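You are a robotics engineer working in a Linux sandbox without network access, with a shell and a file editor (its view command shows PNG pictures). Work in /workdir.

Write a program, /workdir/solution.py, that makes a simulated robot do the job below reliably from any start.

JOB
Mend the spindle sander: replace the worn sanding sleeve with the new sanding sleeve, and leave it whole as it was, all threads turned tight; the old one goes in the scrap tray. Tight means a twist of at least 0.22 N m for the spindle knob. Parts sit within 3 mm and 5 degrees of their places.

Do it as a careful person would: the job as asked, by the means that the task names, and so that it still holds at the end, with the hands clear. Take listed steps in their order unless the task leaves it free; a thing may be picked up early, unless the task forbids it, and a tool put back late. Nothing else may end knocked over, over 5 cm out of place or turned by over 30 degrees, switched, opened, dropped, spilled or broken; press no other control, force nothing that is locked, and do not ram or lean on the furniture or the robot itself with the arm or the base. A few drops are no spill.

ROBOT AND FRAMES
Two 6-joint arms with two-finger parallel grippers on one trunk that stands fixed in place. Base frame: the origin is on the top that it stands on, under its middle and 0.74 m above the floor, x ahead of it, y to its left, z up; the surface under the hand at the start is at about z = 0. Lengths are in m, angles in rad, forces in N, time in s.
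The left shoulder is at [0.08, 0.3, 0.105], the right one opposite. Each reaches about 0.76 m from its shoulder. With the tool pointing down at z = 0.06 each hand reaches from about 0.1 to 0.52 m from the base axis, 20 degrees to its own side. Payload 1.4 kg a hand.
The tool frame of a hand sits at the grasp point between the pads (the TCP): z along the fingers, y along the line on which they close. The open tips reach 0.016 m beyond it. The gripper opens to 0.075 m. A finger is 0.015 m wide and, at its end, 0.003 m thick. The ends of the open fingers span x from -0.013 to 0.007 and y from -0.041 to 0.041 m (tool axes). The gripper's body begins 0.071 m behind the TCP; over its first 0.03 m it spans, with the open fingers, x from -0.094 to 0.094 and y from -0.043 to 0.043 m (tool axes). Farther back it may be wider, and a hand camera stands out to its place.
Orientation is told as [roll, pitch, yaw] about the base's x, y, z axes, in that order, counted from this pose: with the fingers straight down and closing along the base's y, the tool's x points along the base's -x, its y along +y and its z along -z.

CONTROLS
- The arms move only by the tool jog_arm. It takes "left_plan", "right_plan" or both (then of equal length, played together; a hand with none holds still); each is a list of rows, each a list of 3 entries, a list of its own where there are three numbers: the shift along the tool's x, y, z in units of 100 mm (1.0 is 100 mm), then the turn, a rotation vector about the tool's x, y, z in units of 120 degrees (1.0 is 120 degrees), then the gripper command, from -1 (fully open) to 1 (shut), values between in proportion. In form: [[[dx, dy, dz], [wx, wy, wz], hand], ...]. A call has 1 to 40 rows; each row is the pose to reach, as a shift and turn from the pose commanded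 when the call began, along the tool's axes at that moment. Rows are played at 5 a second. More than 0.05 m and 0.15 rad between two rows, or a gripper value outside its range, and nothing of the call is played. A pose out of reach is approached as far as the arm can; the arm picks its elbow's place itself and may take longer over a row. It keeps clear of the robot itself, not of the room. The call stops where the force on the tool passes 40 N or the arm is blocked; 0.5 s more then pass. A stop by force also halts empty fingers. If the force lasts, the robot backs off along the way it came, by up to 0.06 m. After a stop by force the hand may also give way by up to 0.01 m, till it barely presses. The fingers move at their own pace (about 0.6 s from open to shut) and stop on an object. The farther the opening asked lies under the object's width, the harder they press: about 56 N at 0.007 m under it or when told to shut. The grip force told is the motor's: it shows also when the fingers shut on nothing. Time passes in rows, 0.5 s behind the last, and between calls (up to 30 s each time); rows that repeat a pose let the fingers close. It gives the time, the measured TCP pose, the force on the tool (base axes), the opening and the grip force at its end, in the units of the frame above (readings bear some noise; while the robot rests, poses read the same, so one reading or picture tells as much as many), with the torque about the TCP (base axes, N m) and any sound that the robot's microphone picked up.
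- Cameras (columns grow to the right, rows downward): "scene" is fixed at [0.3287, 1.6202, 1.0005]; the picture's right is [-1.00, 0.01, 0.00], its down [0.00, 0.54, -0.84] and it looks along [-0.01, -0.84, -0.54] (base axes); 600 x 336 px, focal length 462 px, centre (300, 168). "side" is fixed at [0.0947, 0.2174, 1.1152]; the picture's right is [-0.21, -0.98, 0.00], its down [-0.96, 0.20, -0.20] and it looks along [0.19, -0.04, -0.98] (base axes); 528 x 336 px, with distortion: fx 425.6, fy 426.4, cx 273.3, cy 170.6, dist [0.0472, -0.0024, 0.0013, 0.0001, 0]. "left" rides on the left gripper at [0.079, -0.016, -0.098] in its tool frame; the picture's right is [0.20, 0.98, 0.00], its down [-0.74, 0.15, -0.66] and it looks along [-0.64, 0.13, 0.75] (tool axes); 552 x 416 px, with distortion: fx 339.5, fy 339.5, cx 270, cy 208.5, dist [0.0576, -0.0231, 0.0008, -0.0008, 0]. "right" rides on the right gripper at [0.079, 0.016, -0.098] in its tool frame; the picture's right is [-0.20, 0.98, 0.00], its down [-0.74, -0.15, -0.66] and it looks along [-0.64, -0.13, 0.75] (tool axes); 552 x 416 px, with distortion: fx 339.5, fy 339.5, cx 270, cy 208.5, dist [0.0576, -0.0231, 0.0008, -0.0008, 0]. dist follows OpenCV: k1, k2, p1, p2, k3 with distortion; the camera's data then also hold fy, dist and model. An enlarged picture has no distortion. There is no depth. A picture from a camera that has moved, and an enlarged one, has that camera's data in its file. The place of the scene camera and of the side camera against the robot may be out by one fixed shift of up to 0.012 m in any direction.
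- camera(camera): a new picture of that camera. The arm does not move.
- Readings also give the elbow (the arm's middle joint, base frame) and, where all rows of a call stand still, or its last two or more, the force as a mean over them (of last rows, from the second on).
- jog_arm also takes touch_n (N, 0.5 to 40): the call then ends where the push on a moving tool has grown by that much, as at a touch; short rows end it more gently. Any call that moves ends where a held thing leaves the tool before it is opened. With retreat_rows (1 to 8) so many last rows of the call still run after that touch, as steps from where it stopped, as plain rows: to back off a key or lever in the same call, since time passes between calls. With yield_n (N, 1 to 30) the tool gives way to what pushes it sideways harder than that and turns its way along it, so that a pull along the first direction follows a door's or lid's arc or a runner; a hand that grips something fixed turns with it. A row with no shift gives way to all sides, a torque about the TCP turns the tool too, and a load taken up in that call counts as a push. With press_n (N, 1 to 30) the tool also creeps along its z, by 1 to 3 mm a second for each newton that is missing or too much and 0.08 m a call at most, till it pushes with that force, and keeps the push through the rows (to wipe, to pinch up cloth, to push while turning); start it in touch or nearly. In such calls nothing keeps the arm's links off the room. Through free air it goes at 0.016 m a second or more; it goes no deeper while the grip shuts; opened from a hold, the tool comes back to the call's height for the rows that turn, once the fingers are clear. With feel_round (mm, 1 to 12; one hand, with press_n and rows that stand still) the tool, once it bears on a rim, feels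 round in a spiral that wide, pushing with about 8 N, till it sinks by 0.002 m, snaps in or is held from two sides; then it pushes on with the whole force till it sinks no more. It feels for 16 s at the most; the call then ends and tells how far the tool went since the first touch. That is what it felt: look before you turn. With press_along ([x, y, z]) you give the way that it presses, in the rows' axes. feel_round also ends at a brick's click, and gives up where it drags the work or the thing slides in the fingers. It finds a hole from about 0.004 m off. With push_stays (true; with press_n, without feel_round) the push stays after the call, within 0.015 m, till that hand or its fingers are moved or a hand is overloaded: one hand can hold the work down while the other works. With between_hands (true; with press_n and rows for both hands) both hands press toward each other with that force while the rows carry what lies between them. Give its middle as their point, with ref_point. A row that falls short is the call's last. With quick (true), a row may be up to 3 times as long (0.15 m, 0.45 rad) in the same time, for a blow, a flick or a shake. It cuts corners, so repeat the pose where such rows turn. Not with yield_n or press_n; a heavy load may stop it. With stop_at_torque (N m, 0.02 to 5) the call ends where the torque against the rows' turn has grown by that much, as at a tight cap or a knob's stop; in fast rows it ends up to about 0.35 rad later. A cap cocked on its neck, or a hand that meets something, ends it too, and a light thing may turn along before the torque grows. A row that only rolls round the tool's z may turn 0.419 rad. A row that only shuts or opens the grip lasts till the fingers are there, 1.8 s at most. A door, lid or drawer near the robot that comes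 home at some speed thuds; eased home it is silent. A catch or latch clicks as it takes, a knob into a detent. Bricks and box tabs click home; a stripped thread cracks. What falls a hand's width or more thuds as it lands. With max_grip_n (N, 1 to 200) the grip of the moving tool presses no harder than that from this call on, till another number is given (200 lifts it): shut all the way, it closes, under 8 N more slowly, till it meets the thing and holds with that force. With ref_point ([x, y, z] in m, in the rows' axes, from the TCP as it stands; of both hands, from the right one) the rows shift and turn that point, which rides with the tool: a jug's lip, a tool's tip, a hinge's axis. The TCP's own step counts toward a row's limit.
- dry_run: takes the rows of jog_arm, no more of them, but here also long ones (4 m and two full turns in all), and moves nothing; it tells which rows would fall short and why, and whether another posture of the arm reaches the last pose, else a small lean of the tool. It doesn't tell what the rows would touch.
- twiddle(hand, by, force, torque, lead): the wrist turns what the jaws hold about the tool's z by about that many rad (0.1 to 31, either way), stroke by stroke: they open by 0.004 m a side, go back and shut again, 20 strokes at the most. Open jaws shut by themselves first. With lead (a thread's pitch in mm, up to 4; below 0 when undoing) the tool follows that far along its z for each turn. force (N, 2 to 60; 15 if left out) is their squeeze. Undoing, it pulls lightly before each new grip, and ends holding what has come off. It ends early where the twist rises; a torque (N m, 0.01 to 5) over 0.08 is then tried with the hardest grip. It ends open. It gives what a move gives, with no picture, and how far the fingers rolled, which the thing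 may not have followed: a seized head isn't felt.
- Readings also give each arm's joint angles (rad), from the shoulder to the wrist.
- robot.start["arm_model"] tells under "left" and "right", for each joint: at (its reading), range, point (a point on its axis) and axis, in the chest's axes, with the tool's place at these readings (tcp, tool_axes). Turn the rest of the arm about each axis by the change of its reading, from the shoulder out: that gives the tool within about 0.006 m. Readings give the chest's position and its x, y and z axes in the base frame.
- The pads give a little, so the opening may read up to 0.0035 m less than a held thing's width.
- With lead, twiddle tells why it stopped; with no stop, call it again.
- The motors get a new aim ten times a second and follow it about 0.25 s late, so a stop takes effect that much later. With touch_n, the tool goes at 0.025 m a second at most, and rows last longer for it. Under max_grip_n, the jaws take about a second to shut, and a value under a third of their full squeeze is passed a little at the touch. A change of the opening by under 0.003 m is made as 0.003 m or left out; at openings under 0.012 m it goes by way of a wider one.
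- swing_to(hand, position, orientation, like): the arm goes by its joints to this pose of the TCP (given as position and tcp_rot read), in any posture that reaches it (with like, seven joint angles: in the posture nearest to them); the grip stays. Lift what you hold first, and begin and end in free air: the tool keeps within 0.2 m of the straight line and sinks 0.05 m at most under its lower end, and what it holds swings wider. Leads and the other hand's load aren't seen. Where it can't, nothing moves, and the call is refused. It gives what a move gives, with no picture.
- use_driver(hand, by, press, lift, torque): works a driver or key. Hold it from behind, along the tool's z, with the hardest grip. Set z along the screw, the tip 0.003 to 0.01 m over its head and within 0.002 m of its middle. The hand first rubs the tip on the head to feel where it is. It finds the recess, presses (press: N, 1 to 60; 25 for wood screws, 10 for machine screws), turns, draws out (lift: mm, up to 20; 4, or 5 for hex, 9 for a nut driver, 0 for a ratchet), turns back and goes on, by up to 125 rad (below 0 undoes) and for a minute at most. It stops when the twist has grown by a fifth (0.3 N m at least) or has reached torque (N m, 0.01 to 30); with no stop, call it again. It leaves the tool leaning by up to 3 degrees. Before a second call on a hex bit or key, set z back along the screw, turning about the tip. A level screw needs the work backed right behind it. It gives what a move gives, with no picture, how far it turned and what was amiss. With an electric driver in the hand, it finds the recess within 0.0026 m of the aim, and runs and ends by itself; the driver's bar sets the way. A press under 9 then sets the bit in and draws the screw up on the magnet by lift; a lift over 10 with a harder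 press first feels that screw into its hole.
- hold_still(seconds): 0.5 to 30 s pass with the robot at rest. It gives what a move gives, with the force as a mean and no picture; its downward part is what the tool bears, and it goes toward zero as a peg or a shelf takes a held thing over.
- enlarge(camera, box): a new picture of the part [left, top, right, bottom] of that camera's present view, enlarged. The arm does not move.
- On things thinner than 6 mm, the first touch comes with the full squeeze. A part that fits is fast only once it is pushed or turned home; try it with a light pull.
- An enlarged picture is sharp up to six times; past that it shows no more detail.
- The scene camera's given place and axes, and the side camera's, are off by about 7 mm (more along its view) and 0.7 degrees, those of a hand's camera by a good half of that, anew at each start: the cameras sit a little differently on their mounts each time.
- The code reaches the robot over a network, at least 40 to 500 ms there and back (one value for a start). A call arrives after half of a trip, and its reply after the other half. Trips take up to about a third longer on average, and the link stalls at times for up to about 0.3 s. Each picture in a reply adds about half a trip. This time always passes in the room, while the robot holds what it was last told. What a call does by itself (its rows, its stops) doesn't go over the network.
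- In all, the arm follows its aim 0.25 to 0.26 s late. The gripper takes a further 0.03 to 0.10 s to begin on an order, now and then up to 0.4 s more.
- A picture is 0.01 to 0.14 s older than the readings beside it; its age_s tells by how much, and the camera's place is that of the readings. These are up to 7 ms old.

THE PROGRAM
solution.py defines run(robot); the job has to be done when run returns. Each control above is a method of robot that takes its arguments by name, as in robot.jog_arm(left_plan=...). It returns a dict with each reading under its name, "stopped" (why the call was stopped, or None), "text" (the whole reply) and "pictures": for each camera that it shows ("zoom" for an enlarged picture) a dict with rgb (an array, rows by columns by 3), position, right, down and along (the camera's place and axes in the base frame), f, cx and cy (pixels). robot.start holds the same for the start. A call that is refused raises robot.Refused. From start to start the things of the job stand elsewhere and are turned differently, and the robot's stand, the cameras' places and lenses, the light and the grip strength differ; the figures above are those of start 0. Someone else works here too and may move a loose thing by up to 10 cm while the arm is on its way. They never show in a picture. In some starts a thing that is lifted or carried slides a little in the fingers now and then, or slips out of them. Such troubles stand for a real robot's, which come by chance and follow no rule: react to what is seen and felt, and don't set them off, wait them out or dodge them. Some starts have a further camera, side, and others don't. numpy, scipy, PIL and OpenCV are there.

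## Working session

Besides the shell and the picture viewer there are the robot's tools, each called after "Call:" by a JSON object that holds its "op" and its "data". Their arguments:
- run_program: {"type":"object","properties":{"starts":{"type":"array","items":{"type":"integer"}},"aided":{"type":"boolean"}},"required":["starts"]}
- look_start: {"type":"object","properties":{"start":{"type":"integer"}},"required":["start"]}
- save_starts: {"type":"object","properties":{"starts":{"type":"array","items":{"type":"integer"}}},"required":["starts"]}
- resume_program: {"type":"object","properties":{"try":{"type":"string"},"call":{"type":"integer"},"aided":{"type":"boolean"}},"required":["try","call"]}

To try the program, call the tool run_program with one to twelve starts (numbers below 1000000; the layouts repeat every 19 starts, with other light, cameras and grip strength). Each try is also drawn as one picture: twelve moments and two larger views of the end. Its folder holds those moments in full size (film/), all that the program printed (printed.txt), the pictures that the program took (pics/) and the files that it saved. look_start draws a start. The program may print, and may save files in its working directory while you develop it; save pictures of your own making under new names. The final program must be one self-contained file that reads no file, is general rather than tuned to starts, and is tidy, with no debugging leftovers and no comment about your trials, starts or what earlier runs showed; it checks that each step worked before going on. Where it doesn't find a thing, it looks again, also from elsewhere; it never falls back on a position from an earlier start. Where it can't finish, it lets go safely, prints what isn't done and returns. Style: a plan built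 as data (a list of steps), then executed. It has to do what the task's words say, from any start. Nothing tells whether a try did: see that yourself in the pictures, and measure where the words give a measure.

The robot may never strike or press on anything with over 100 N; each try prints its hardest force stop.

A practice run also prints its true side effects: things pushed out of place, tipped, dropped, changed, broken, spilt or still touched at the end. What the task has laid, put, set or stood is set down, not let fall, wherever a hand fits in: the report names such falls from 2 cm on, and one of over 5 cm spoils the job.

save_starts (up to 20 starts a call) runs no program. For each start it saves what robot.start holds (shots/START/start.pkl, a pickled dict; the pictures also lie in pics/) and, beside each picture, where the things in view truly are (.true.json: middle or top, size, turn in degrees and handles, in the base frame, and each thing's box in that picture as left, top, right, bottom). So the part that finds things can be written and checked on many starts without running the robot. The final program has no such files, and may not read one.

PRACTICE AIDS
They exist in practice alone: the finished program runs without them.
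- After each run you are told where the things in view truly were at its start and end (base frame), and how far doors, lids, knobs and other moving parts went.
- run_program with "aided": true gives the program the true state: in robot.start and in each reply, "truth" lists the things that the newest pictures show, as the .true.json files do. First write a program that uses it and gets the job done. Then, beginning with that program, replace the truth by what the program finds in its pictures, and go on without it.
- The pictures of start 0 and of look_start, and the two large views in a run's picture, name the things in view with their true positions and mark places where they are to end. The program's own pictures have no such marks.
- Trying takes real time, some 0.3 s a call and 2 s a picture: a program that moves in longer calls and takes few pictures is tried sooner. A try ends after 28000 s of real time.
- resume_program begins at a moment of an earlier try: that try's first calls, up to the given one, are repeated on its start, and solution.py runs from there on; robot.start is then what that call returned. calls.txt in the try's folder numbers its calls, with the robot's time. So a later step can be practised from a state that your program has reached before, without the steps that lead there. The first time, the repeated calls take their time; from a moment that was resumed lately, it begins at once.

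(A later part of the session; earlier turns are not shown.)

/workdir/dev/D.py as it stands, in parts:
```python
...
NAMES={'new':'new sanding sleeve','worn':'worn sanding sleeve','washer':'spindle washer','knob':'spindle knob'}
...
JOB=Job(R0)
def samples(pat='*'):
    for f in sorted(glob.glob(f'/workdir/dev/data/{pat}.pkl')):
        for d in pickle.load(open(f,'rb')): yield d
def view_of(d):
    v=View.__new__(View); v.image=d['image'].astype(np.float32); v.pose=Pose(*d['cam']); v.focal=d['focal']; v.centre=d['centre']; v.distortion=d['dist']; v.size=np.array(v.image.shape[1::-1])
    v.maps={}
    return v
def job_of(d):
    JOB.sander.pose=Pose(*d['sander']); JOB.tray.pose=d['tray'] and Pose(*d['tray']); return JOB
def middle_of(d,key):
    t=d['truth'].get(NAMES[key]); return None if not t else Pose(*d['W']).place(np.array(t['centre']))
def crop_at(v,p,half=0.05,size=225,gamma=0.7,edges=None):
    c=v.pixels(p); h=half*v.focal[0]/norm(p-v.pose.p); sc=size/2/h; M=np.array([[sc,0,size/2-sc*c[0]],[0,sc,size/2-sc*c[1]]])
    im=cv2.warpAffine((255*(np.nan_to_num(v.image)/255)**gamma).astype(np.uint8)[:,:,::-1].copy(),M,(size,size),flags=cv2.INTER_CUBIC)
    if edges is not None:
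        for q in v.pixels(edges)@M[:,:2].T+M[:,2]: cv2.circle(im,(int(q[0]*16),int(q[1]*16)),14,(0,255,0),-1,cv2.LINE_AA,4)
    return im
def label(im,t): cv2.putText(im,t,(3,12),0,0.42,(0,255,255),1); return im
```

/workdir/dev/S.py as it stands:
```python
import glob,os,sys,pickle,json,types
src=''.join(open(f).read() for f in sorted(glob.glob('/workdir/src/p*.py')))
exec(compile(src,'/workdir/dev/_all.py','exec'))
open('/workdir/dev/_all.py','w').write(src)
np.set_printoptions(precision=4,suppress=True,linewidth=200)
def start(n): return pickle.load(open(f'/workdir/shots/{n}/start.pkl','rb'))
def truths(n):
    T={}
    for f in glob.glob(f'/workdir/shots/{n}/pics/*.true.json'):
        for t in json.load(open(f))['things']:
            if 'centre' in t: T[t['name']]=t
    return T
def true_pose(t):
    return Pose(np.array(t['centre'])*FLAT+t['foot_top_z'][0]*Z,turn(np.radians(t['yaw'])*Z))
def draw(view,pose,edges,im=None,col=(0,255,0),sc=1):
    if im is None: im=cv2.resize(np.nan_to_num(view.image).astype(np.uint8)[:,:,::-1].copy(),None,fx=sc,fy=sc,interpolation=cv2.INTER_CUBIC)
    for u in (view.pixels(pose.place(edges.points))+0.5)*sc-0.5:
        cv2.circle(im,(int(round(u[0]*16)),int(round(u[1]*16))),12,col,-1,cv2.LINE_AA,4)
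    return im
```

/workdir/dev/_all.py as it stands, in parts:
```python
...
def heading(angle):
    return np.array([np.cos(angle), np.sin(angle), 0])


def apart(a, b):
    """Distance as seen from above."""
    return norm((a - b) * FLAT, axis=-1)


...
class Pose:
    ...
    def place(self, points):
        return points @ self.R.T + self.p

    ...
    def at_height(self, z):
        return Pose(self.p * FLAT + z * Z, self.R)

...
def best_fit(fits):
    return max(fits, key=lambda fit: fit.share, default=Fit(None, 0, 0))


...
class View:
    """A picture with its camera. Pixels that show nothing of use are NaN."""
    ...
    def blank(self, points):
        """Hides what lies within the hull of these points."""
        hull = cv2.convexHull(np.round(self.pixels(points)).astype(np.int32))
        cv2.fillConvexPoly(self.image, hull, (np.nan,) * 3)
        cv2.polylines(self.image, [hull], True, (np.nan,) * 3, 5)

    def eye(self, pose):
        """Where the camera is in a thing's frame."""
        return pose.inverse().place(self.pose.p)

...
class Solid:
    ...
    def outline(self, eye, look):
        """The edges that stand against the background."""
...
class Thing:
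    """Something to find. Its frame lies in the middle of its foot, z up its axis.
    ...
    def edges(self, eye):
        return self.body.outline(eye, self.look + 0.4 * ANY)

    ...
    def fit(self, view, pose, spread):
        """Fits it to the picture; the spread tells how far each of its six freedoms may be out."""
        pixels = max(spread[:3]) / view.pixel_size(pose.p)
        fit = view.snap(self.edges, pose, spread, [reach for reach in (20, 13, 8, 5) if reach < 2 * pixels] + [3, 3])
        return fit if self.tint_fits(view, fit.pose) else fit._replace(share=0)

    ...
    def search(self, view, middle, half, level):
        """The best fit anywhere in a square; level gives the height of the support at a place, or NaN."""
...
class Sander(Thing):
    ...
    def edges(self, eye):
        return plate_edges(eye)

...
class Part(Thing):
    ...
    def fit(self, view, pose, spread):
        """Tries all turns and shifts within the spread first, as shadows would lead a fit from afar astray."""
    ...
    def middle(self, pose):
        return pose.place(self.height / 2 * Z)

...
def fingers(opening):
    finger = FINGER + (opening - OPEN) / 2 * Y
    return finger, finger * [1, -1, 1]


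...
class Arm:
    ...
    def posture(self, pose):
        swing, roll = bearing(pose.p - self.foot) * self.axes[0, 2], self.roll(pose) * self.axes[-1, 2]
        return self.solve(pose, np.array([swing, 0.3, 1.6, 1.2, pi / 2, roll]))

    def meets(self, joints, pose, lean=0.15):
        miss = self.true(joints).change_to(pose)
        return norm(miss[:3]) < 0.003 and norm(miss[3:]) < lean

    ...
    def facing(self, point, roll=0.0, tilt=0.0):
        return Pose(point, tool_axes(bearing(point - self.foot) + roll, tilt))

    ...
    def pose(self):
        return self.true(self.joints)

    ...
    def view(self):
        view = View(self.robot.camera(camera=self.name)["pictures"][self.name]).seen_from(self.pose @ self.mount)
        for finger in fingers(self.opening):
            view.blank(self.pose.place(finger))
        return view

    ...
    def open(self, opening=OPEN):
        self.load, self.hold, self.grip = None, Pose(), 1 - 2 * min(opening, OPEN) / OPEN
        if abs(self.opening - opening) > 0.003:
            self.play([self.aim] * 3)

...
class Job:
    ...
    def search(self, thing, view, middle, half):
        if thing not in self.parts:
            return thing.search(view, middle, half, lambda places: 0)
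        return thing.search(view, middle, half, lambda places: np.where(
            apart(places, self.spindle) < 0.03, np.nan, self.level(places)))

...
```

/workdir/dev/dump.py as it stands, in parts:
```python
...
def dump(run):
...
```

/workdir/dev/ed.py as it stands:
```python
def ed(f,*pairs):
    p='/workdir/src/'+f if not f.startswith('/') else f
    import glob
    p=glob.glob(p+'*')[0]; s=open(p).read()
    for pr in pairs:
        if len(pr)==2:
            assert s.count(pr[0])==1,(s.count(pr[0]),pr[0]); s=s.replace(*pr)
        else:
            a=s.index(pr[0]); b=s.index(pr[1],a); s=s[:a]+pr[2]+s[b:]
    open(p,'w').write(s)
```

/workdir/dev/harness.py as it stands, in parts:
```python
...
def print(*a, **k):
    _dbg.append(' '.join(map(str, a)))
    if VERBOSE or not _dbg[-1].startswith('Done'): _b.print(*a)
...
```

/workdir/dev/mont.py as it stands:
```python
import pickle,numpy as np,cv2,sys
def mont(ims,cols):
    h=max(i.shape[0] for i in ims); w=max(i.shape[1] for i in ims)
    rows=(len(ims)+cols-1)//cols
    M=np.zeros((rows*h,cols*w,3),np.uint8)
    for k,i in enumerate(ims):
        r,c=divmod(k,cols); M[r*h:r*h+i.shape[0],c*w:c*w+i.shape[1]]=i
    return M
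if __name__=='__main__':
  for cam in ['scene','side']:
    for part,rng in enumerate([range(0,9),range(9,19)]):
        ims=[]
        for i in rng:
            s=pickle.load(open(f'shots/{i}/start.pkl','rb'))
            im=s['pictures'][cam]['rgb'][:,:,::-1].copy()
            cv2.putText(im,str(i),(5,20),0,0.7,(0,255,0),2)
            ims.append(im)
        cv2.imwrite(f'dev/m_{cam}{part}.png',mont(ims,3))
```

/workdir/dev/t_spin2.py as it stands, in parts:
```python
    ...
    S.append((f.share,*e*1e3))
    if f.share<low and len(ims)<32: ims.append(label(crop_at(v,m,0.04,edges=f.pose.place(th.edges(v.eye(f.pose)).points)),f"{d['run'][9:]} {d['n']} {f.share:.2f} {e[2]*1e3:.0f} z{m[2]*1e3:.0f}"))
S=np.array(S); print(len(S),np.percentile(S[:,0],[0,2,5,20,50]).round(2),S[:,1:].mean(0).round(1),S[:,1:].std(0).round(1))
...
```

View /workdir/dev/v.png

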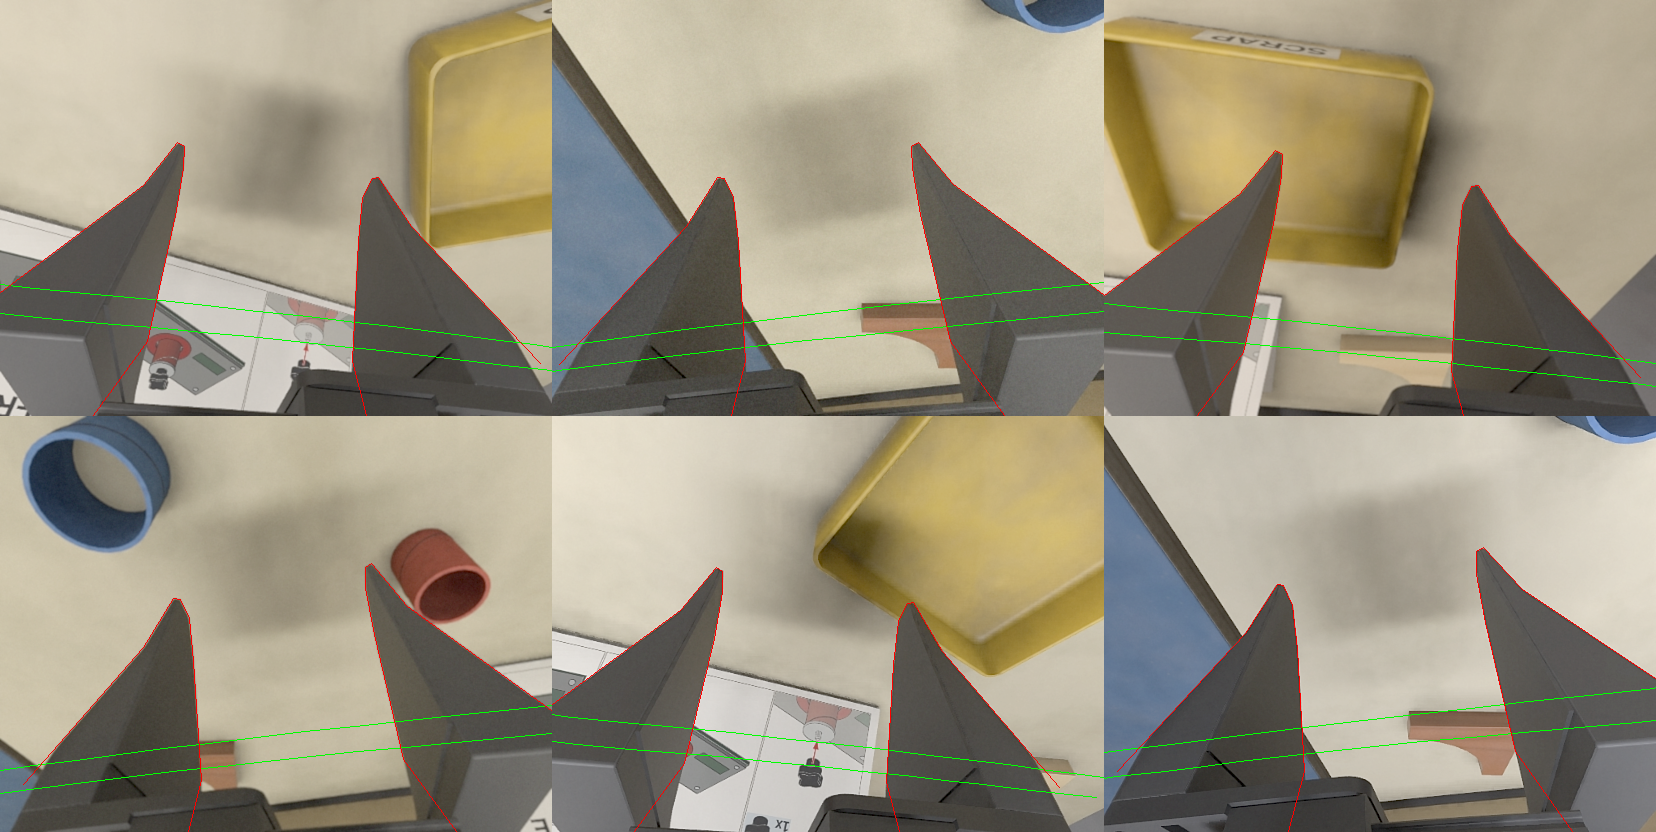

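```bash
cd /workdir/dev && export OPENBLAS_NUM_THREADS=1 && cat > t_false.py <<'EOF'
from D import *
import time
key=sys.argv[1]; th=getattr(JOB,key); th.upset=bool(os.environ.get('UPSET')); out=[]; step=int(sys.argv[3]) if len(sys.argv)>3 else 3
for i,d in enumerate(samples('*')):
    if i%step or d['load']: continue
    v=view_of(d); j=job_of(d); m=middle_of(d,key); tool=Pose(*d['tool'])
    v.blank(tool.place(PALM))
    fits=[]; f0=Thing.fit
    def rec(*a,**k): r=f0(*a,**k); fits.append(r); return r
    Thing.fit=rec
    j.search(th,v,tool.p,float(sys.argv[2])); Thing.fit=f0
    fs=[x for x in fits if m is None or apart(th.middle(x.pose),m)>0.012]
    if not fs: continue
    f=best_fit(fs)
    out.append((f.share,label(crop_at(v,th.middle(f.pose),0.05,edges=f.pose.place(th.edges(v.eye(f.pose)).points)),f"{d['run'][9:]} {d['n']} {f.share:.2f}")))
out.sort(key=lambda o:-o[0]); print(len(out),np.percentile([o[0] for o in out],[50,90,97,100]).round(2))
cv2.imwrite(f'v_{key}.png',mont([o[1] for o in out[:16]],8))
EOF
python3 - <<'EOF'
from ed import ed
ed('p4',('''CAMERA = np''','''PALM = np.array(list(product((-0.04, 0.004), (-0.09, 0, 0.09), [-0.06])))
CAMERA = np'''),
('''        for finger in fingers(self.opening):
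            view.blank(self.pose.place(finger))''','''        for outline in (*fingers(self.opening), PALM):
            view.blank(self.pose.place(outline))'''),
("# The outline of an open finger, and the corners of the hand camera, in the tool frame.","# The outline of an open finger, and the corners of the palm and of the hand camera, in the tool frame."))
EOF
(python3 t_false.py washer 0.16 &  python3 t_false.py knob 0.16; wait); python3 -c "
import cv2,numpy as np
cv2.imwrite('v.png',np.vstack([cv2.imread('v_washer.png'),cv2.imread('v_knob.png')]))"
```

```text
155 [0.39 0.73 0.83 0.87]
155 [0.43 0.54 0.58 0.7 ]
```

View /workdir/dev/v.png

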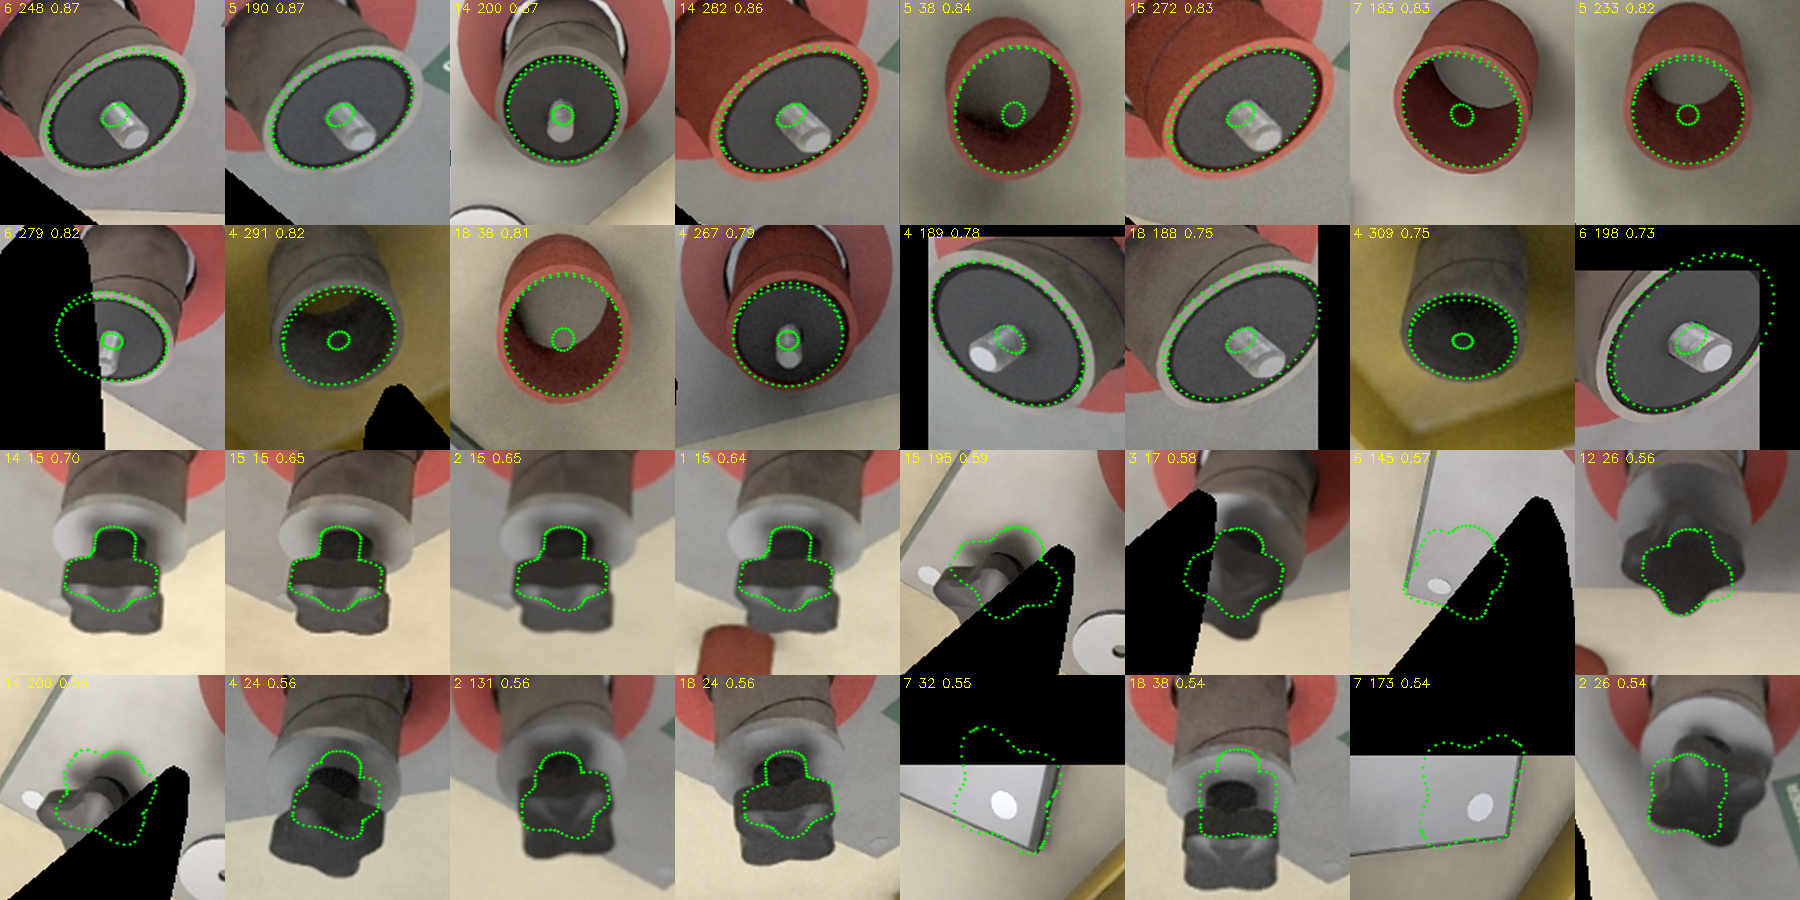

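```bash
cd /workdir/dev && export OPENBLAS_NUM_THREADS=1 && cat > t_col.py <<'EOF'
from D import *
def meas(th,v,pose):
    edges = th.body.outline(v.eye(pose), th.look)
    tones = v.tones(pose.place(np.concatenate([edges.points - depth * edges.outward for depth in (0.001, 0.003, 0.006)])))
    tones = tones[np.isfinite(tones[:, 0])]
    if len(tones)<40: return None
    r,g,b=tones.T; return np.c_[r-g,b-g,g-np.log(np.nanmedian(v.image[::4,::4,1])+8)]
res={}
Thing.tint_fits=lambda *a:True
for i,d in enumerate(samples('*')):
    if i%2: continue
    v=view_of(d); j=job_of(d); v.blank(Pose(*d['tool']).place(PALM))
    on=lambda k: middle_of(d,k) is not None and apart(middle_of(d,k),j.spindle)<0.006
    for k in NAMES:
        m=middle_of(d,k); th=getattr(j,k)
        if m is None or norm(m-v.pose.p)>0.36: continue
        if on(k) and ((k!='knob' and on('knob')) or (k in('new','worn') and on('washer'))): continue
        if d['truth'][NAMES[k]]['tilt']>8: continue
        f=th.fit(v,Pose(m-th.height/2*Z),[0.004,0.004,0.002,0.01,0.01,0.85 if k=='knob' else 0.01])
        if f.share<0.65: continue
        M=meas(th,v,f.pose)
        if M is not None: res.setdefault(('hand',k),[]).append(M)
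for n in range(0,59):
    s=start(n); T=truths(n)
    for c in ('scene','side'):
        v=View(s['pictures'][c])
        for k,name in (('sander','spindle knob'),('tray','scrap tray'),('new','new sanding sleeve')):
            th=getattr(JOB,k); P=true_pose(T[name]).at_height(0)
            f=th.search(v,P.p,0.04,lambda p:0)
            if f.share<0.6: continue
            M=meas(th,v,f.pose)
            if M is not None: res.setdefault((c,k),[]).append(M)
pickle.dump(res,open('col.pkl','wb'))
for k,Ms in res.items():
    print(k,len(Ms))
    for q in (15,50,85):
        P=np.array([np.percentile(M,q,axis=0) for M in Ms]); print('   q',q,*[np.percentile(P[:,i],[0,5,50,95,100]).round(2) for i in range(3)])
EOF
python3 t_col.py
```

```text
('hand', 'new') 46
   q 15 [0.04 0.06 0.67 0.78 0.8 ] [-0.39 -0.36 -0.3  -0.22 -0.21] [-2.69 -2.51 -2.09 -1.83 -1.62]
   q 50 [0.73 0.75 0.8  0.86 0.87] [-0.3  -0.28 -0.22 -0.15 -0.12] [-1.9  -1.85 -1.55 -1.28 -0.78]
   q 85 [0.82 0.84 0.9  1.   1.01] [-0.22 -0.21 -0.14 -0.01  0.02] [-1.58 -1.5  -1.19 -0.7  -0.4 ]
('hand', 'knob') 150
   q 15 [-0.08 -0.05 -0.    0.03  0.06] [-0.21 -0.18 -0.11 -0.04  0.01] [-2.54 -2.48 -2.05 -1.43 -1.25]
   q 50 [-0.04 -0.03  0.03  0.06  0.09] [-0.13 -0.11 -0.04  0.02  0.03] [-1.87 -1.85 -1.6  -1.15 -1.03]
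   q 85 [-0.03  0.01  0.07  0.12  0.14] [-0.06 -0.05  0.01  0.04  0.05] [-1.63 -1.53 -1.29 -0.8  -0.6 ]
('hand', 'washer') 62
   q 15 [-0.06 -0.06 -0.01  0.02  0.04] [-0.15 -0.12 -0.02  0.02  0.04] [-1.2  -1.1  -0.5   0.08  0.14]
   q 50 [-0.05 -0.04  0.    0.04  0.06] [-0.09 -0.07  0.01  0.04  0.04] [-1.   -0.79 -0.12  0.17  0.21]
   q 85 [-0.04 -0.03  0.02  0.08  0.18] [-0.06 -0.04  0.02  0.05  0.05] [-0.53 -0.41  0.02  0.3   0.41]
('hand', 'worn') 24
   q 15 [-0.01 -0.01  0.06  0.11  0.13] [-0.36 -0.29 -0.18 -0.11 -0.1 ] [-2.12 -2.06 -1.72 -1.42 -1.23]
   q 50 [0.06 0.07 0.12 0.16 0.17] [-0.2  -0.19 -0.14 -0.06 -0.06] [-1.33 -1.26 -1.13 -0.77 -0.71]
   q 85 [0.1  0.12 0.17 0.25 0.26] [-0.14 -0.13 -0.07  0.    0.04] [-0.89 -0.87 -0.57 -0.25 -0.11]
('scene', 'sander') 54
   q 15 [-0.04 -0.03  0.09  0.32  0.41] [-0.2  -0.15 -0.1  -0.02 -0.01] [-1.   -0.54 -0.31 -0.11 -0.09]
   q 50 [0.27 0.46 0.67 0.81 0.84] [-0.15 -0.13 -0.07  0.    0.01] [-0.63 -0.38 -0.18  0.06  0.1 ]
   q 85 [0.62 0.69 0.84 0.97 1.02] [-0.12 -0.09 -0.03  0.05  0.05] [-0.37 -0.13  0.1   0.32  0.92]
('scene', 'tray') 46
   q 15 [-0.02 -0.01  0.14  0.21  0.25] [-1.46 -1.38 -1.14 -0.8  -0.15] [-0.95 -0.69 -0.39 -0.12 -0.09]
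   q 50 [-0.    0.12  0.21  0.28  0.31] [-1.01 -0.94 -0.75 -0.34  0.02] [-0.44 -0.26 -0.06  0.14  0.28]
   q 85 [0.05 0.2  0.25 0.33 0.35] [-0.7  -0.61 -0.39  0.01  0.04] [-0.05  0.11  0.29  0.61  0.78]
('scene', 'new') 57
   q 15 [0.01 0.15 0.27 0.44 0.55] [-0.61 -0.57 -0.41 -0.28 -0.26] [-1.61 -1.56 -1.02 -0.77 -0.56]
   q 50 [0.25 0.37 0.59 0.83 0.88] [-0.4  -0.37 -0.28 -0.2  -0.17] [-1.19 -0.94 -0.64 -0.16  0.04]
   q 85 [0.6  0.68 0.86 1.04 1.13] [-0.28 -0.25 -0.18 -0.11  0.01] [-0.52 -0.27  0.05  0.37  0.42]
('side', 'sander') 58
   q 15 [0.01 0.06 0.27 0.33 0.38] [-0.14 -0.12 -0.06  0.01  0.03] [-0.75 -0.65 -0.38  0.07  0.14]
   q 50 [0.27 0.34 0.46 0.55 0.6 ] [-0.12 -0.1  -0.04  0.03  0.05] [-0.57 -0.53 -0.25  0.24  0.34]
   q 85 [0.47 0.53 0.6  0.68 0.7 ] [-0.1  -0.09 -0.03  0.04  0.07] [-0.32 -0.24  0.03  0.5   0.6 ]
('side', 'tray') 56
   q 15 [-0.08 -0.04  0.13  0.22  0.24] [-1.43 -1.25 -1.04 -0.86 -0.78] [-1.07 -0.95 -0.54 -0.07  0.09]
   q 50 [0.1  0.11 0.2  0.26 0.29] [-0.91 -0.86 -0.7  -0.52 -0.41] [-0.61 -0.52 -0.28  0.17  0.25]
   q 85 [0.14 0.18 0.25 0.3  0.32] [-0.72 -0.65 -0.34  0.03  0.05] [-0.4  -0.33 -0.05  0.46  0.56]
('side', 'new') 58
   q 15 [0.2  0.21 0.3  0.39 0.45] [-0.48 -0.46 -0.34 -0.25 -0.2 ] [-1.81 -1.64 -1.28 -0.67 -0.34]
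   q 50 [0.3  0.31 0.49 0.65 0.75] [-0.33 -0.33 -0.25 -0.17 -0.13] [-1.2  -1.16 -0.73 -0.07  0.03]
   q 85 [0.39 0.51 0.81 0.92 1.  ] [-0.26 -0.25 -0.19 -0.13 -0.1 ] [-0.59 -0.57 -0.3   0.16  0.27]
```

```bash
cd /workdir/dev && export OPENBLAS_NUM_THREADS=1 && cat > t_vp.py <<'EOF'
from D import *
a=JOB.arms[1]
print(a.limits.T)
for z in (0.125,0.145,0.16):
  for roll in (0,1.2,-1.2):
    print('z',z,'roll',roll)
    for r in (0.1,0.12,0.14,0.17,0.2,0.25,0.3,0.35,0.4):
        ok=[]
        for t in (-0.6,-0.45,-0.3,-0.15,0,0.15,0.3,0.5,0.7):
            p=a.facing(a.foot+r*heading(0.7)+z*Z,roll,t)
            if a.meets(a.posture(p),p,0.01): ok.append(t)
        print('   ',r,ok)
EOF
python3 t_vp.py; grep -n "new sleeve\|Not done" ../runs/022_start2/printed.txt | head -20
```

```text
[[-2.5831 -1.5359  0.0349 -1.5359  0.0349 -2.0595]
 [ 3.0194  2.0595  3.0543  1.5359  3.1067  2.0595]]
z 0.125 roll 0
    0.1 [0, 0.15, 0.3, 0.5, 0.7]
    0.12 [-0.15, 0, 0.15, 0.3, 0.5, 0.7]
    0.14 [-0.15, 0, 0.15, 0.3, 0.5, 0.7]
    0.17 [-0.15, 0, 0.15, 0.3, 0.5, 0.7]
    0.2 [-0.15, 0, 0.15, 0.3, 0.5, 0.7]
    0.25 [-0.15, 0, 0.15, 0.3, 0.5, 0.7]
    0.3 [0, 0.15, 0.3, 0.5, 0.7]
    0.35 [0, 0.15, 0.3, 0.5, 0.7]
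    0.4 [0.15, 0.3, 0.5, 0.7]
z 0.125 roll 1.2
    0.1 [0, 0.15]
    0.12 [-0.15, 0, 0.15, 0.3]
    0.14 [-0.3, -0.15, 0, 0.15, 0.3, 0.5]
    0.17 [-0.3, -0.15, 0, 0.15, 0.3, 0.5, 0.7]
    0.2 [-0.45, -0.3, -0.15, 0, 0.15, 0.3, 0.5, 0.7]
    0.25 [-0.45, -0.3, -0.15, 0, 0.15, 0.3, 0.5, 0.7]
    0.3 [-0.3, -0.15, 0, 0.15, 0.3, 0.5, 0.7]
    0.35 [-0.15, 0, 0.15, 0.3, 0.5, 0.7]
    0.4 [0, 0.15, 0.3, 0.5, 0.7]
z 0.125 roll -1.2
    0.1 [0, 0.15]
    0.12 [-0.15, 0, 0.15, 0.3]
    0.14 [-0.3, -0.15, 0, 0.15, 0.3, 0.5]
    0.17 [-0.3, -0.15, 0, 0.15, 0.3, 0.5, 0.7]
    0.2 [-0.45, -0.3, -0.15, 0, 0.15, 0.3, 0.5, 0.7]
    0.25 [-0.45, -0.3, -0.15, 0, 0.15, 0.3, 0.5, 0.7]
    0.3 [-0.3, -0.15, 0, 0.15, 0.3, 0.5, 0.7]
    0.35 [-0.15, 0, 0.15, 0.3, 0.5, 0.7]
    0.4 [0, 0.15, 0.3, 0.5, 0.7]
z 0.145 roll 0
    0.1 [0.15, 0.3, 0.5, 0.7]
    0.12 [0, 0.15, 0.3, 0.5, 0.7]
    0.14 [0, 0.15, 0.3, 0.5, 0.7]
    0.17 [0, 0.15, 0.3, 0.5, 0.7]
    0.2 [0, 0.15, 0.3, 0.5, 0.7]
    0.25 [0, 0.15, 0.3, 0.5, 0.7]
    0.3 [0, 0.15, 0.3, 0.5, 0.7]
    0.35 [0.15, 0.3, 0.5, 0.7]
    0.4 [0.15, 0.3, 0.5, 0.7]
z 0.145 roll 1.2
    0.1 []
    0.12 []
    0.14 [0, 0.15, 0.3]
    0.17 [-0.15, 0, 0.15, 0.3, 0.5, 0.7]
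    0.2 [-0.15, 0, 0.15, 0.3, 0.5, 0.7]
    0.25 [-0.15, 0, 0.15, 0.3, 0.5, 0.7]
    0.3 [-0.15, 0, 0.15, 0.3, 0.5, 0.7]
    0.35 [0, 0.15, 0.3, 0.5, 0.7]
    0.4 [0.15, 0.3, 0.5, 0.7]
z 0.145 roll -1.2
    0.1 []
    0.12 []
    0.14 [0, 0.15, 0.3]
    0.17 [-0.15, 0, 0.15, 0.3, 0.5, 0.7]
    0.2 [-0.15, 0, 0.15, 0.3, 0.5, 0.7]
    0.25 [-0.15, 0, 0.15, 0.3, 0.5, 0.7]
    0.3 [-0.15, 0, 0.15, 0.3, 0.5, 0.7]
    0.35 [0, 0.15, 0.3, 0.5, 0.7]
    0.4 [0.15, 0.3, 0.5, 0.7]
z 0.16 roll 0
    0.1 [0.3, 0.5, 0.7]
    0.12 [0.15, 0.3, 0.5, 0.7]
    0.14 [0.15, 0.3, 0.5, 0.7]
    0.17 [0, 0.15, 0.3, 0.5, 0.7]
    0.2 [0, 0.15, 0.3, 0.5, 0.7]
    0.25 [0, 0.15, 0.3, 0.5, 0.7]
    0.3 [0, 0.15, 0.3, 0.5, 0.7]
    0.35 [0.15, 0.3, 0.5, 0.7]
    0.4 [0.15, 0.3, 0.5, 0.7]
z 0.16 roll 1.2
    0.1 []
    0.12 []
    0.14 []
    0.17 [0.15, 0.3, 0.5]
    0.2 [0, 0.15, 0.3, 0.5, 0.7]
    0.25 [0, 0.15, 0.3, 0.5, 0.7]
    0.3 [0, 0.15, 0.3, 0.5, 0.7]
    0.35 [0.15, 0.3, 0.5, 0.7]
    0.4 [0.3, 0.5, 0.7]
z 0.16 roll -1.2
    0.1 []
    0.12 []
    0.14 []
    0.17 [0.15, 0.3, 0.5]
    0.2 [0, 0.15, 0.3, 0.5, 0.7]
    0.25 [0, 0.15, 0.3, 0.5, 0.7]
    0.3 [0, 0.15, 0.3, 0.5, 0.7]
    0.35 [0.15, 0.3, 0.5, 0.7]
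    0.4 [0.3, 0.5, 0.7]
20:   [35] search new sleeve share 0.54 n 78 at [ 139.7 -203.9   -1.1] tilt 0.2 err [-15.1  27.1  -0.8] truetilt 0 z [0.0, 0.051]
21:   [35] search new sleeve share 0.80 n 114 at [ 147.7 -215.7   -0.2] tilt 0.2 err [-7.1 15.3  0.1] truetilt 0 z [0.0, 0.051]
23:   [38] spindle new sleeve share 0.00 n 56 at [271.2 -44.7   9.8] tilt 0.0 err [116.4 186.3  10.1] truetilt 0 z [0.0, 0.051]
24:   [38] search new sleeve share 0.19 n 27 at [255.3  -1.4  14. ] tilt 0.0 err [100.5 229.6  14.3] truetilt 0 z [0.0, 0.051]
26:   [41] search new sleeve share 0.13 n 19 at [243.8   9.2  14.3] tilt 0.1 err [ 89.  240.2  14.6] truetilt 0 z [0.0, 0.051]
27:   [44] search new sleeve share 0.00 n 19 at [521.9  86.4   1. ] tilt 0.2 err [367.  317.5   1.3] truetilt 0 z [0.0, 0.051]
28:   [47] search new sleeve share 0.00 n 21 at [247.8 240.    4.1] tilt 0.2 err [ 93.  470.9   4.4] truetilt 0 z [0.0, 0.051]
29:   [50] search new sleeve share 0.00 n 13 at [219.4 382.4   4. ] tilt 0.0 err [ 64.6 613.4   4.3] truetilt 0 z [0.0, 0.051]
30:   [53] search new sleeve share 0.00 n 20 at [174.6 607.4  -0.6] tilt 0.1 err [ 19.9 838.4  -0.3] truetilt 0 z [0.0, 0.051]
32:   [57] spindle new sleeve share 0.00 n 59 at [271.1 -44.7   8.7] tilt 0.1 err [116.3 186.4   9. ] truetilt 0 z [0.0, 0.051]
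33:   [57] search new sleeve share 0.19 n 27 at [254.4 -79.3  13.5] tilt 0.2 err [ 99.5 151.7  13.8] truetilt 0 z [0.0, 0.051]
34:   [60] search new sleeve share 0.09 n 13 at [ 562.2 -216.9    0.1] tilt 0.1 err [407.4  14.    0.4] truetilt 0 z [0.0, 0.051]
35:   [63] search new sleeve share 0.00 n 21 at [ 382.9 -333.9    0.5] tilt 0.1 err [ 228.1 -102.9    0.8] truetilt 0 z [0.0, 0.051]
36:   [66] search new sleeve share 0.00 n 13 at [ 390.5 -385.3    0.3] tilt 0.1 err [ 235.7 -154.4    0.6] truetilt 0 z [0.0, 0.051]
37:   [69] search new sleeve share 0.00 n 12 at [ 306.4 -574.     0.9] tilt 0.1 err [ 151.7 -343.     1.2] truetilt 0 z [0.0, 0.051]
38:find the new sleeve: the new sleeve is nowhere to be seen
39:   [72] search new sleeve share 0.60 n 86 at [ 138.7 -203.6   -0.4] tilt 0.1 err [-16.1  27.4  -0.1] truetilt 0 z [0.0, 0.051]
40:   [72] search new sleeve share 0.80 n 114 at [ 147.7 -215.7   -0.2] tilt 0.2 err [-7.1 15.3  0.1] truetilt 0 z [0.0, 0.051]
42:   [75] spindle new sleeve share 0.00 n 49 at [271.2 -44.7   9.8] tilt 0.1 err [116.4 186.3  10.1] truetilt 0 z [0.0, 0.051]
43:   [75] search new sleeve share 0.31 n 22 at [237.8 -30.6  36.3] tilt 89.9 err [103.6 215.1  11.3] truetilt 0 z [0.0, 0.051]
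```

```bash
cd /workdir && grep -n -i "slipped\|SOUND\|left the tool" runs/02[0-2]*/printed.txt runs/01[5-9]*/printed.txt | cut -c1-220 | head -50
```

```text
runs/022_start14/printed.txt:140:      STOP 293 stopped in row 5 (right hand): the held thing left the tool; the commanded pose is now the measured one
runs/022_start14/printed.txt:141:put the washer back: the washer slipped out of the fingers
runs/022_start15/printed.txt:142:      STOP 284 stopped in row 5 (right hand): the held thing left the tool; the commanded pose is now the measured one
runs/022_start15/printed.txt:143:put the washer back: the washer slipped out of the fingers
runs/022_start15/printed.txt:160:      STOP 311 stopped in row 5 (right hand): the held thing left the tool; the commanded pose is now the measured one
runs/022_start15/printed.txt:161:put the washer back: the washer slipped out of the fingers
```

```bash
cd /workdir && for r in runs/022*; do echo "== $r"; grep -v "^ " $r/printed.txt | grep -v "^Done" | cut -c1-200 | head -8; done; sed -n 125,165p runs/022_start15/printed.txt | cut -c1-200
```

```text
== runs/022_start0
lay the knob aside: the knob is not where it should be
lay the knob aside: the knob is not where it should be
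lay the knob aside: the knob is not where it should be
Not done: lay the knob aside; lay the washer aside; put the worn sleeve in the scrap tray; put the new sleeve on the drum; put the washer back; put the knob back; tighten the knob; take the hands away
calls 206 pictures 45 cpu 148
== runs/022_start1
lay the knob aside: the knob is not where it should be
lay the knob aside: the knob is not where it should be
lay the knob aside: the knob is not where it should be
Not done: lay the knob aside; lay the washer aside; put the worn sleeve in the scrap tray; put the new sleeve on the drum; put the washer back; put the knob back; tighten the knob; take the hands away
calls 178 pictures 35 cpu 14
== runs/022_start12
lay the knob aside: the knob is not where it should be
lay the knob aside: no arm can bring the knob to its place
lay the knob aside: no arm can bring the knob to its place
Not done: lay the knob aside; lay the washer aside; put the worn sleeve in the scrap tray; put the new sleeve on the drum; put the washer back; put the knob back; tighten the knob; take the hands away
calls 182 pictures 37 cpu 69
== runs/022_start14
put the washer back: the washer slipped out of the fingers
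put the washer back: the washer is not where it should be
put the washer back: the washer is not where it should be
Not done: put the washer back; put the knob back; tighten the knob; take the hands away
calls 313 pictures 50 cpu 15
== runs/022_start15
put the washer back: the washer slipped out of the fingers
put the washer back: the washer is not where it should be
put the washer back: the washer slipped out of the fingers
Not done: put the washer back; put the knob back; tighten the knob; take the hands away
calls 314 pictures 51 cpu 15
== runs/022_start18
calls 435 pictures 64 cpu 18
== runs/022_start2
find the new sleeve: the new sleeve is nowhere to be seen
find the new sleeve: the new sleeve is nowhere to be seen
find the new sleeve: the new sleeve is nowhere to be seen
Not done: find the new sleeve; unscrew the knob; lay the knob aside; lay the washer aside; put the worn sleeve in the scrap tray; put the new sleeve on the drum; put the washer back; put the knob back
calls 144 pictures 53 cpu 46
== runs/022_start3
put the new sleeve on the drum: the new sleeve is not where it should be
calls 453 pictures 67 cpu 19
== runs/022_start4
put the washer back: the washer is not where it should be
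put the washer back: the washer is not where it should be
put the washer back: the washer is nowhere to be seen
Not done: put the washer back; put the knob back; tighten the knob; take the hands away
calls 329 pictures 64 cpu 21
== runs/022_start5
calls 431 pictures 64 cpu 19
== runs/022_start6
lay the washer aside: the washer is not where it should be
lay the washer aside: the washer is nowhere to be seen
lay the washer aside: the washer is nowhere to be seen
Not done: lay the washer aside; put the worn sleeve in the scrap tray; put the new sleeve on the drum; put the washer back; put the knob back; tighten the knob; take the hands away
calls 292 pictures 68 cpu 25
== runs/022_start7
lay the knob aside: the knob is not where it should be
lay the knob aside: the knob is nowhere to be seen
lay the knob aside: the knob is nowhere to be seen
Not done: lay the knob aside; lay the washer aside; put the worn sleeve in the scrap tray; put the new sleeve on the drum; put the washer back; put the knob back; tighten the knob; take the hands away
calls 237 pictures 57 cpu 168
   [233] search new sleeve share 0.98 n 136 at [ 188.9 -234.1   -0.1] tilt 0.1 err [-0.1 -0.3  0.2] truetilt 0 z [0.0, 0.051]
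   [241] lower left 0.3 lag [-0.1  0.   0.4] miss [ 0.3  0.3 -0.3]
   [242] search new sleeve share 0.88 n 123 at [ 189.2 -233.3    0.3] tilt 0.2 err [0.3 0.6 0.6] truetilt 0 z [0.0, 0.051]
   [244] closed right on new sleeve 0.0428
   [249] sight right n 150 [ 0.2 -0.9 -0.3] [-0.45 -0.36 -0.03]
   [249] hold [ 0.2 -0.1 32.8] new sleeve share 0.80 n 67 at [269.7 -42.9  63.3] tilt 0.3 err [ 0.3  0.3 -0.4] truetilt 0 z [0.064, 0.115]
   [257] lower left -0.1 lag [ 0.5 -0.3  0.7] miss [ 0.2 -0.1  0.1]
   [263] lower left 4.7 lag [0.8 1.2 6.8] miss [-0.4 -0.8 -4.7]
   [267] sight right n 178 [-0.2  0.8 -0.2] [0.01 0.07 0.08]
   [267] spindle new sleeve share 0.95 n 132 at [269.1 -40.6   7.8] tilt 0.1 err [-0.3  0.4  0.1] truetilt 0 z [0.008, 0.059]
Done: put the new sleeve on the drum
   [269] plan washer right grip [ 0.  0. 13.] tilt 0 from [ 302.4 -142.2   13.9] roll -0.06 to [269.4 -41.1  59. ] roll -0.10
   [272] sight right n 124 [0.1 0.3 0.6] [0.17 0.17 0.23]
   [272] search washer share 0.81 n 72 at [ 302.5 -142.2   13.5] tilt 0.0 err [ 0.3 -0.1 -0.4] truetilt 0 z [0.014, 0.018]
   [278] lower left 2.6 lag [0.7 0.3 6.7] miss [-0.4 -0.2 -2.6]
   [279] search washer share 0.94 n 84 at [ 302.4 -141.4   13.3] tilt 0.1 err [ 0.3  0.8 -0.6] truetilt 0 z [0.014, 0.018]
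   [281] closed right on washer 0.0448
      STOP 284 stopped in row 5 (right hand): the held thing left the tool; the commanded pose is now the measured one
put the washer back: the washer slipped out of the fingers
   [290] sight right n 183 [-0.1 -0.8 -0.6] [-0.13 -0.08 -0.25]
   [290] spindle washer share 0.33 n 30 at [269.9 -41.   60.8] tilt 0.0 err [-29.4  41.2  46.9] truetilt 0 z [0.014, 0.018]
   [290] search washer share 0.79 n 73 at [298.6 -82.3  14.1] tilt 0.1 err [-0.7 -0.1  0.2] truetilt 0 z [0.014, 0.018]
   [292] plan washer right grip [ 0.  0. 13.] tilt 0 from [298.6 -82.3  14.1] roll -1.00 to [269.4 -41.1  59. ] roll -0.10
   [294] sight right n 96 [ 1.2 -0.1  0.4] [ 0.02  0.13 -0.06]
   [294] search washer share 0.34 n 31 at [316.7 -73.9  13.3] tilt 0.1 err [17.4  8.2 -0.6] truetilt 0 z [0.014, 0.018]
put the washer back: the washer is not where it should be
   [297] sight right n 192 [-0.3  0.6 -0.4] [ 0.09 -0.14 -0.02]
   [297] spindle washer share 0.16 n 9 at [270.1 -40.8  61.1] tilt 0.0 err [-29.2  41.3  47.2] truetilt 0 z [0.014, 0.018]
   [297] search washer share 0.80 n 73 at [298.8 -82.4  13.9] tilt 0.1 err [-0.5 -0.2 -0. ] truetilt 0 z [0.014, 0.018]
   [299] plan washer right grip [ 0.  0. 13.] tilt 0 from [298.8 -82.4  13.9] roll -1.00 to [269.4 -41.1  59. ] roll -0.10
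   [301] sight right n 100 [0.2 0.2 1. ] [-0.07  0.09  0.15]
   [301] search washer share 0.76 n 68 at [299.2 -82.2  13.4] tilt 0.0 err [-0.1 -0.1 -0.5] truetilt 0 z [0.014, 0.018]
   [306] lower left 3.1 lag [0.6 1.1 5.6] miss [-0.4 -0.4 -3.1]
   [307] search washer share 0.66 n 59 at [299.7 -81.2  13.2] tilt 0.1 err [ 0.4  0.9 -0.7] truetilt 0 z [0.014, 0.018]
   [309] closed right on washer 0.046
      STOP 311 stopped in row 5 (right hand): the held thing left the tool; the commanded pose is now the measured one
put the washer back: the washer slipped out of the fingers
Not done: put the washer back; put the knob back; tighten the knob; take the hands away
calls 314 pictures 51 cpu 15
```

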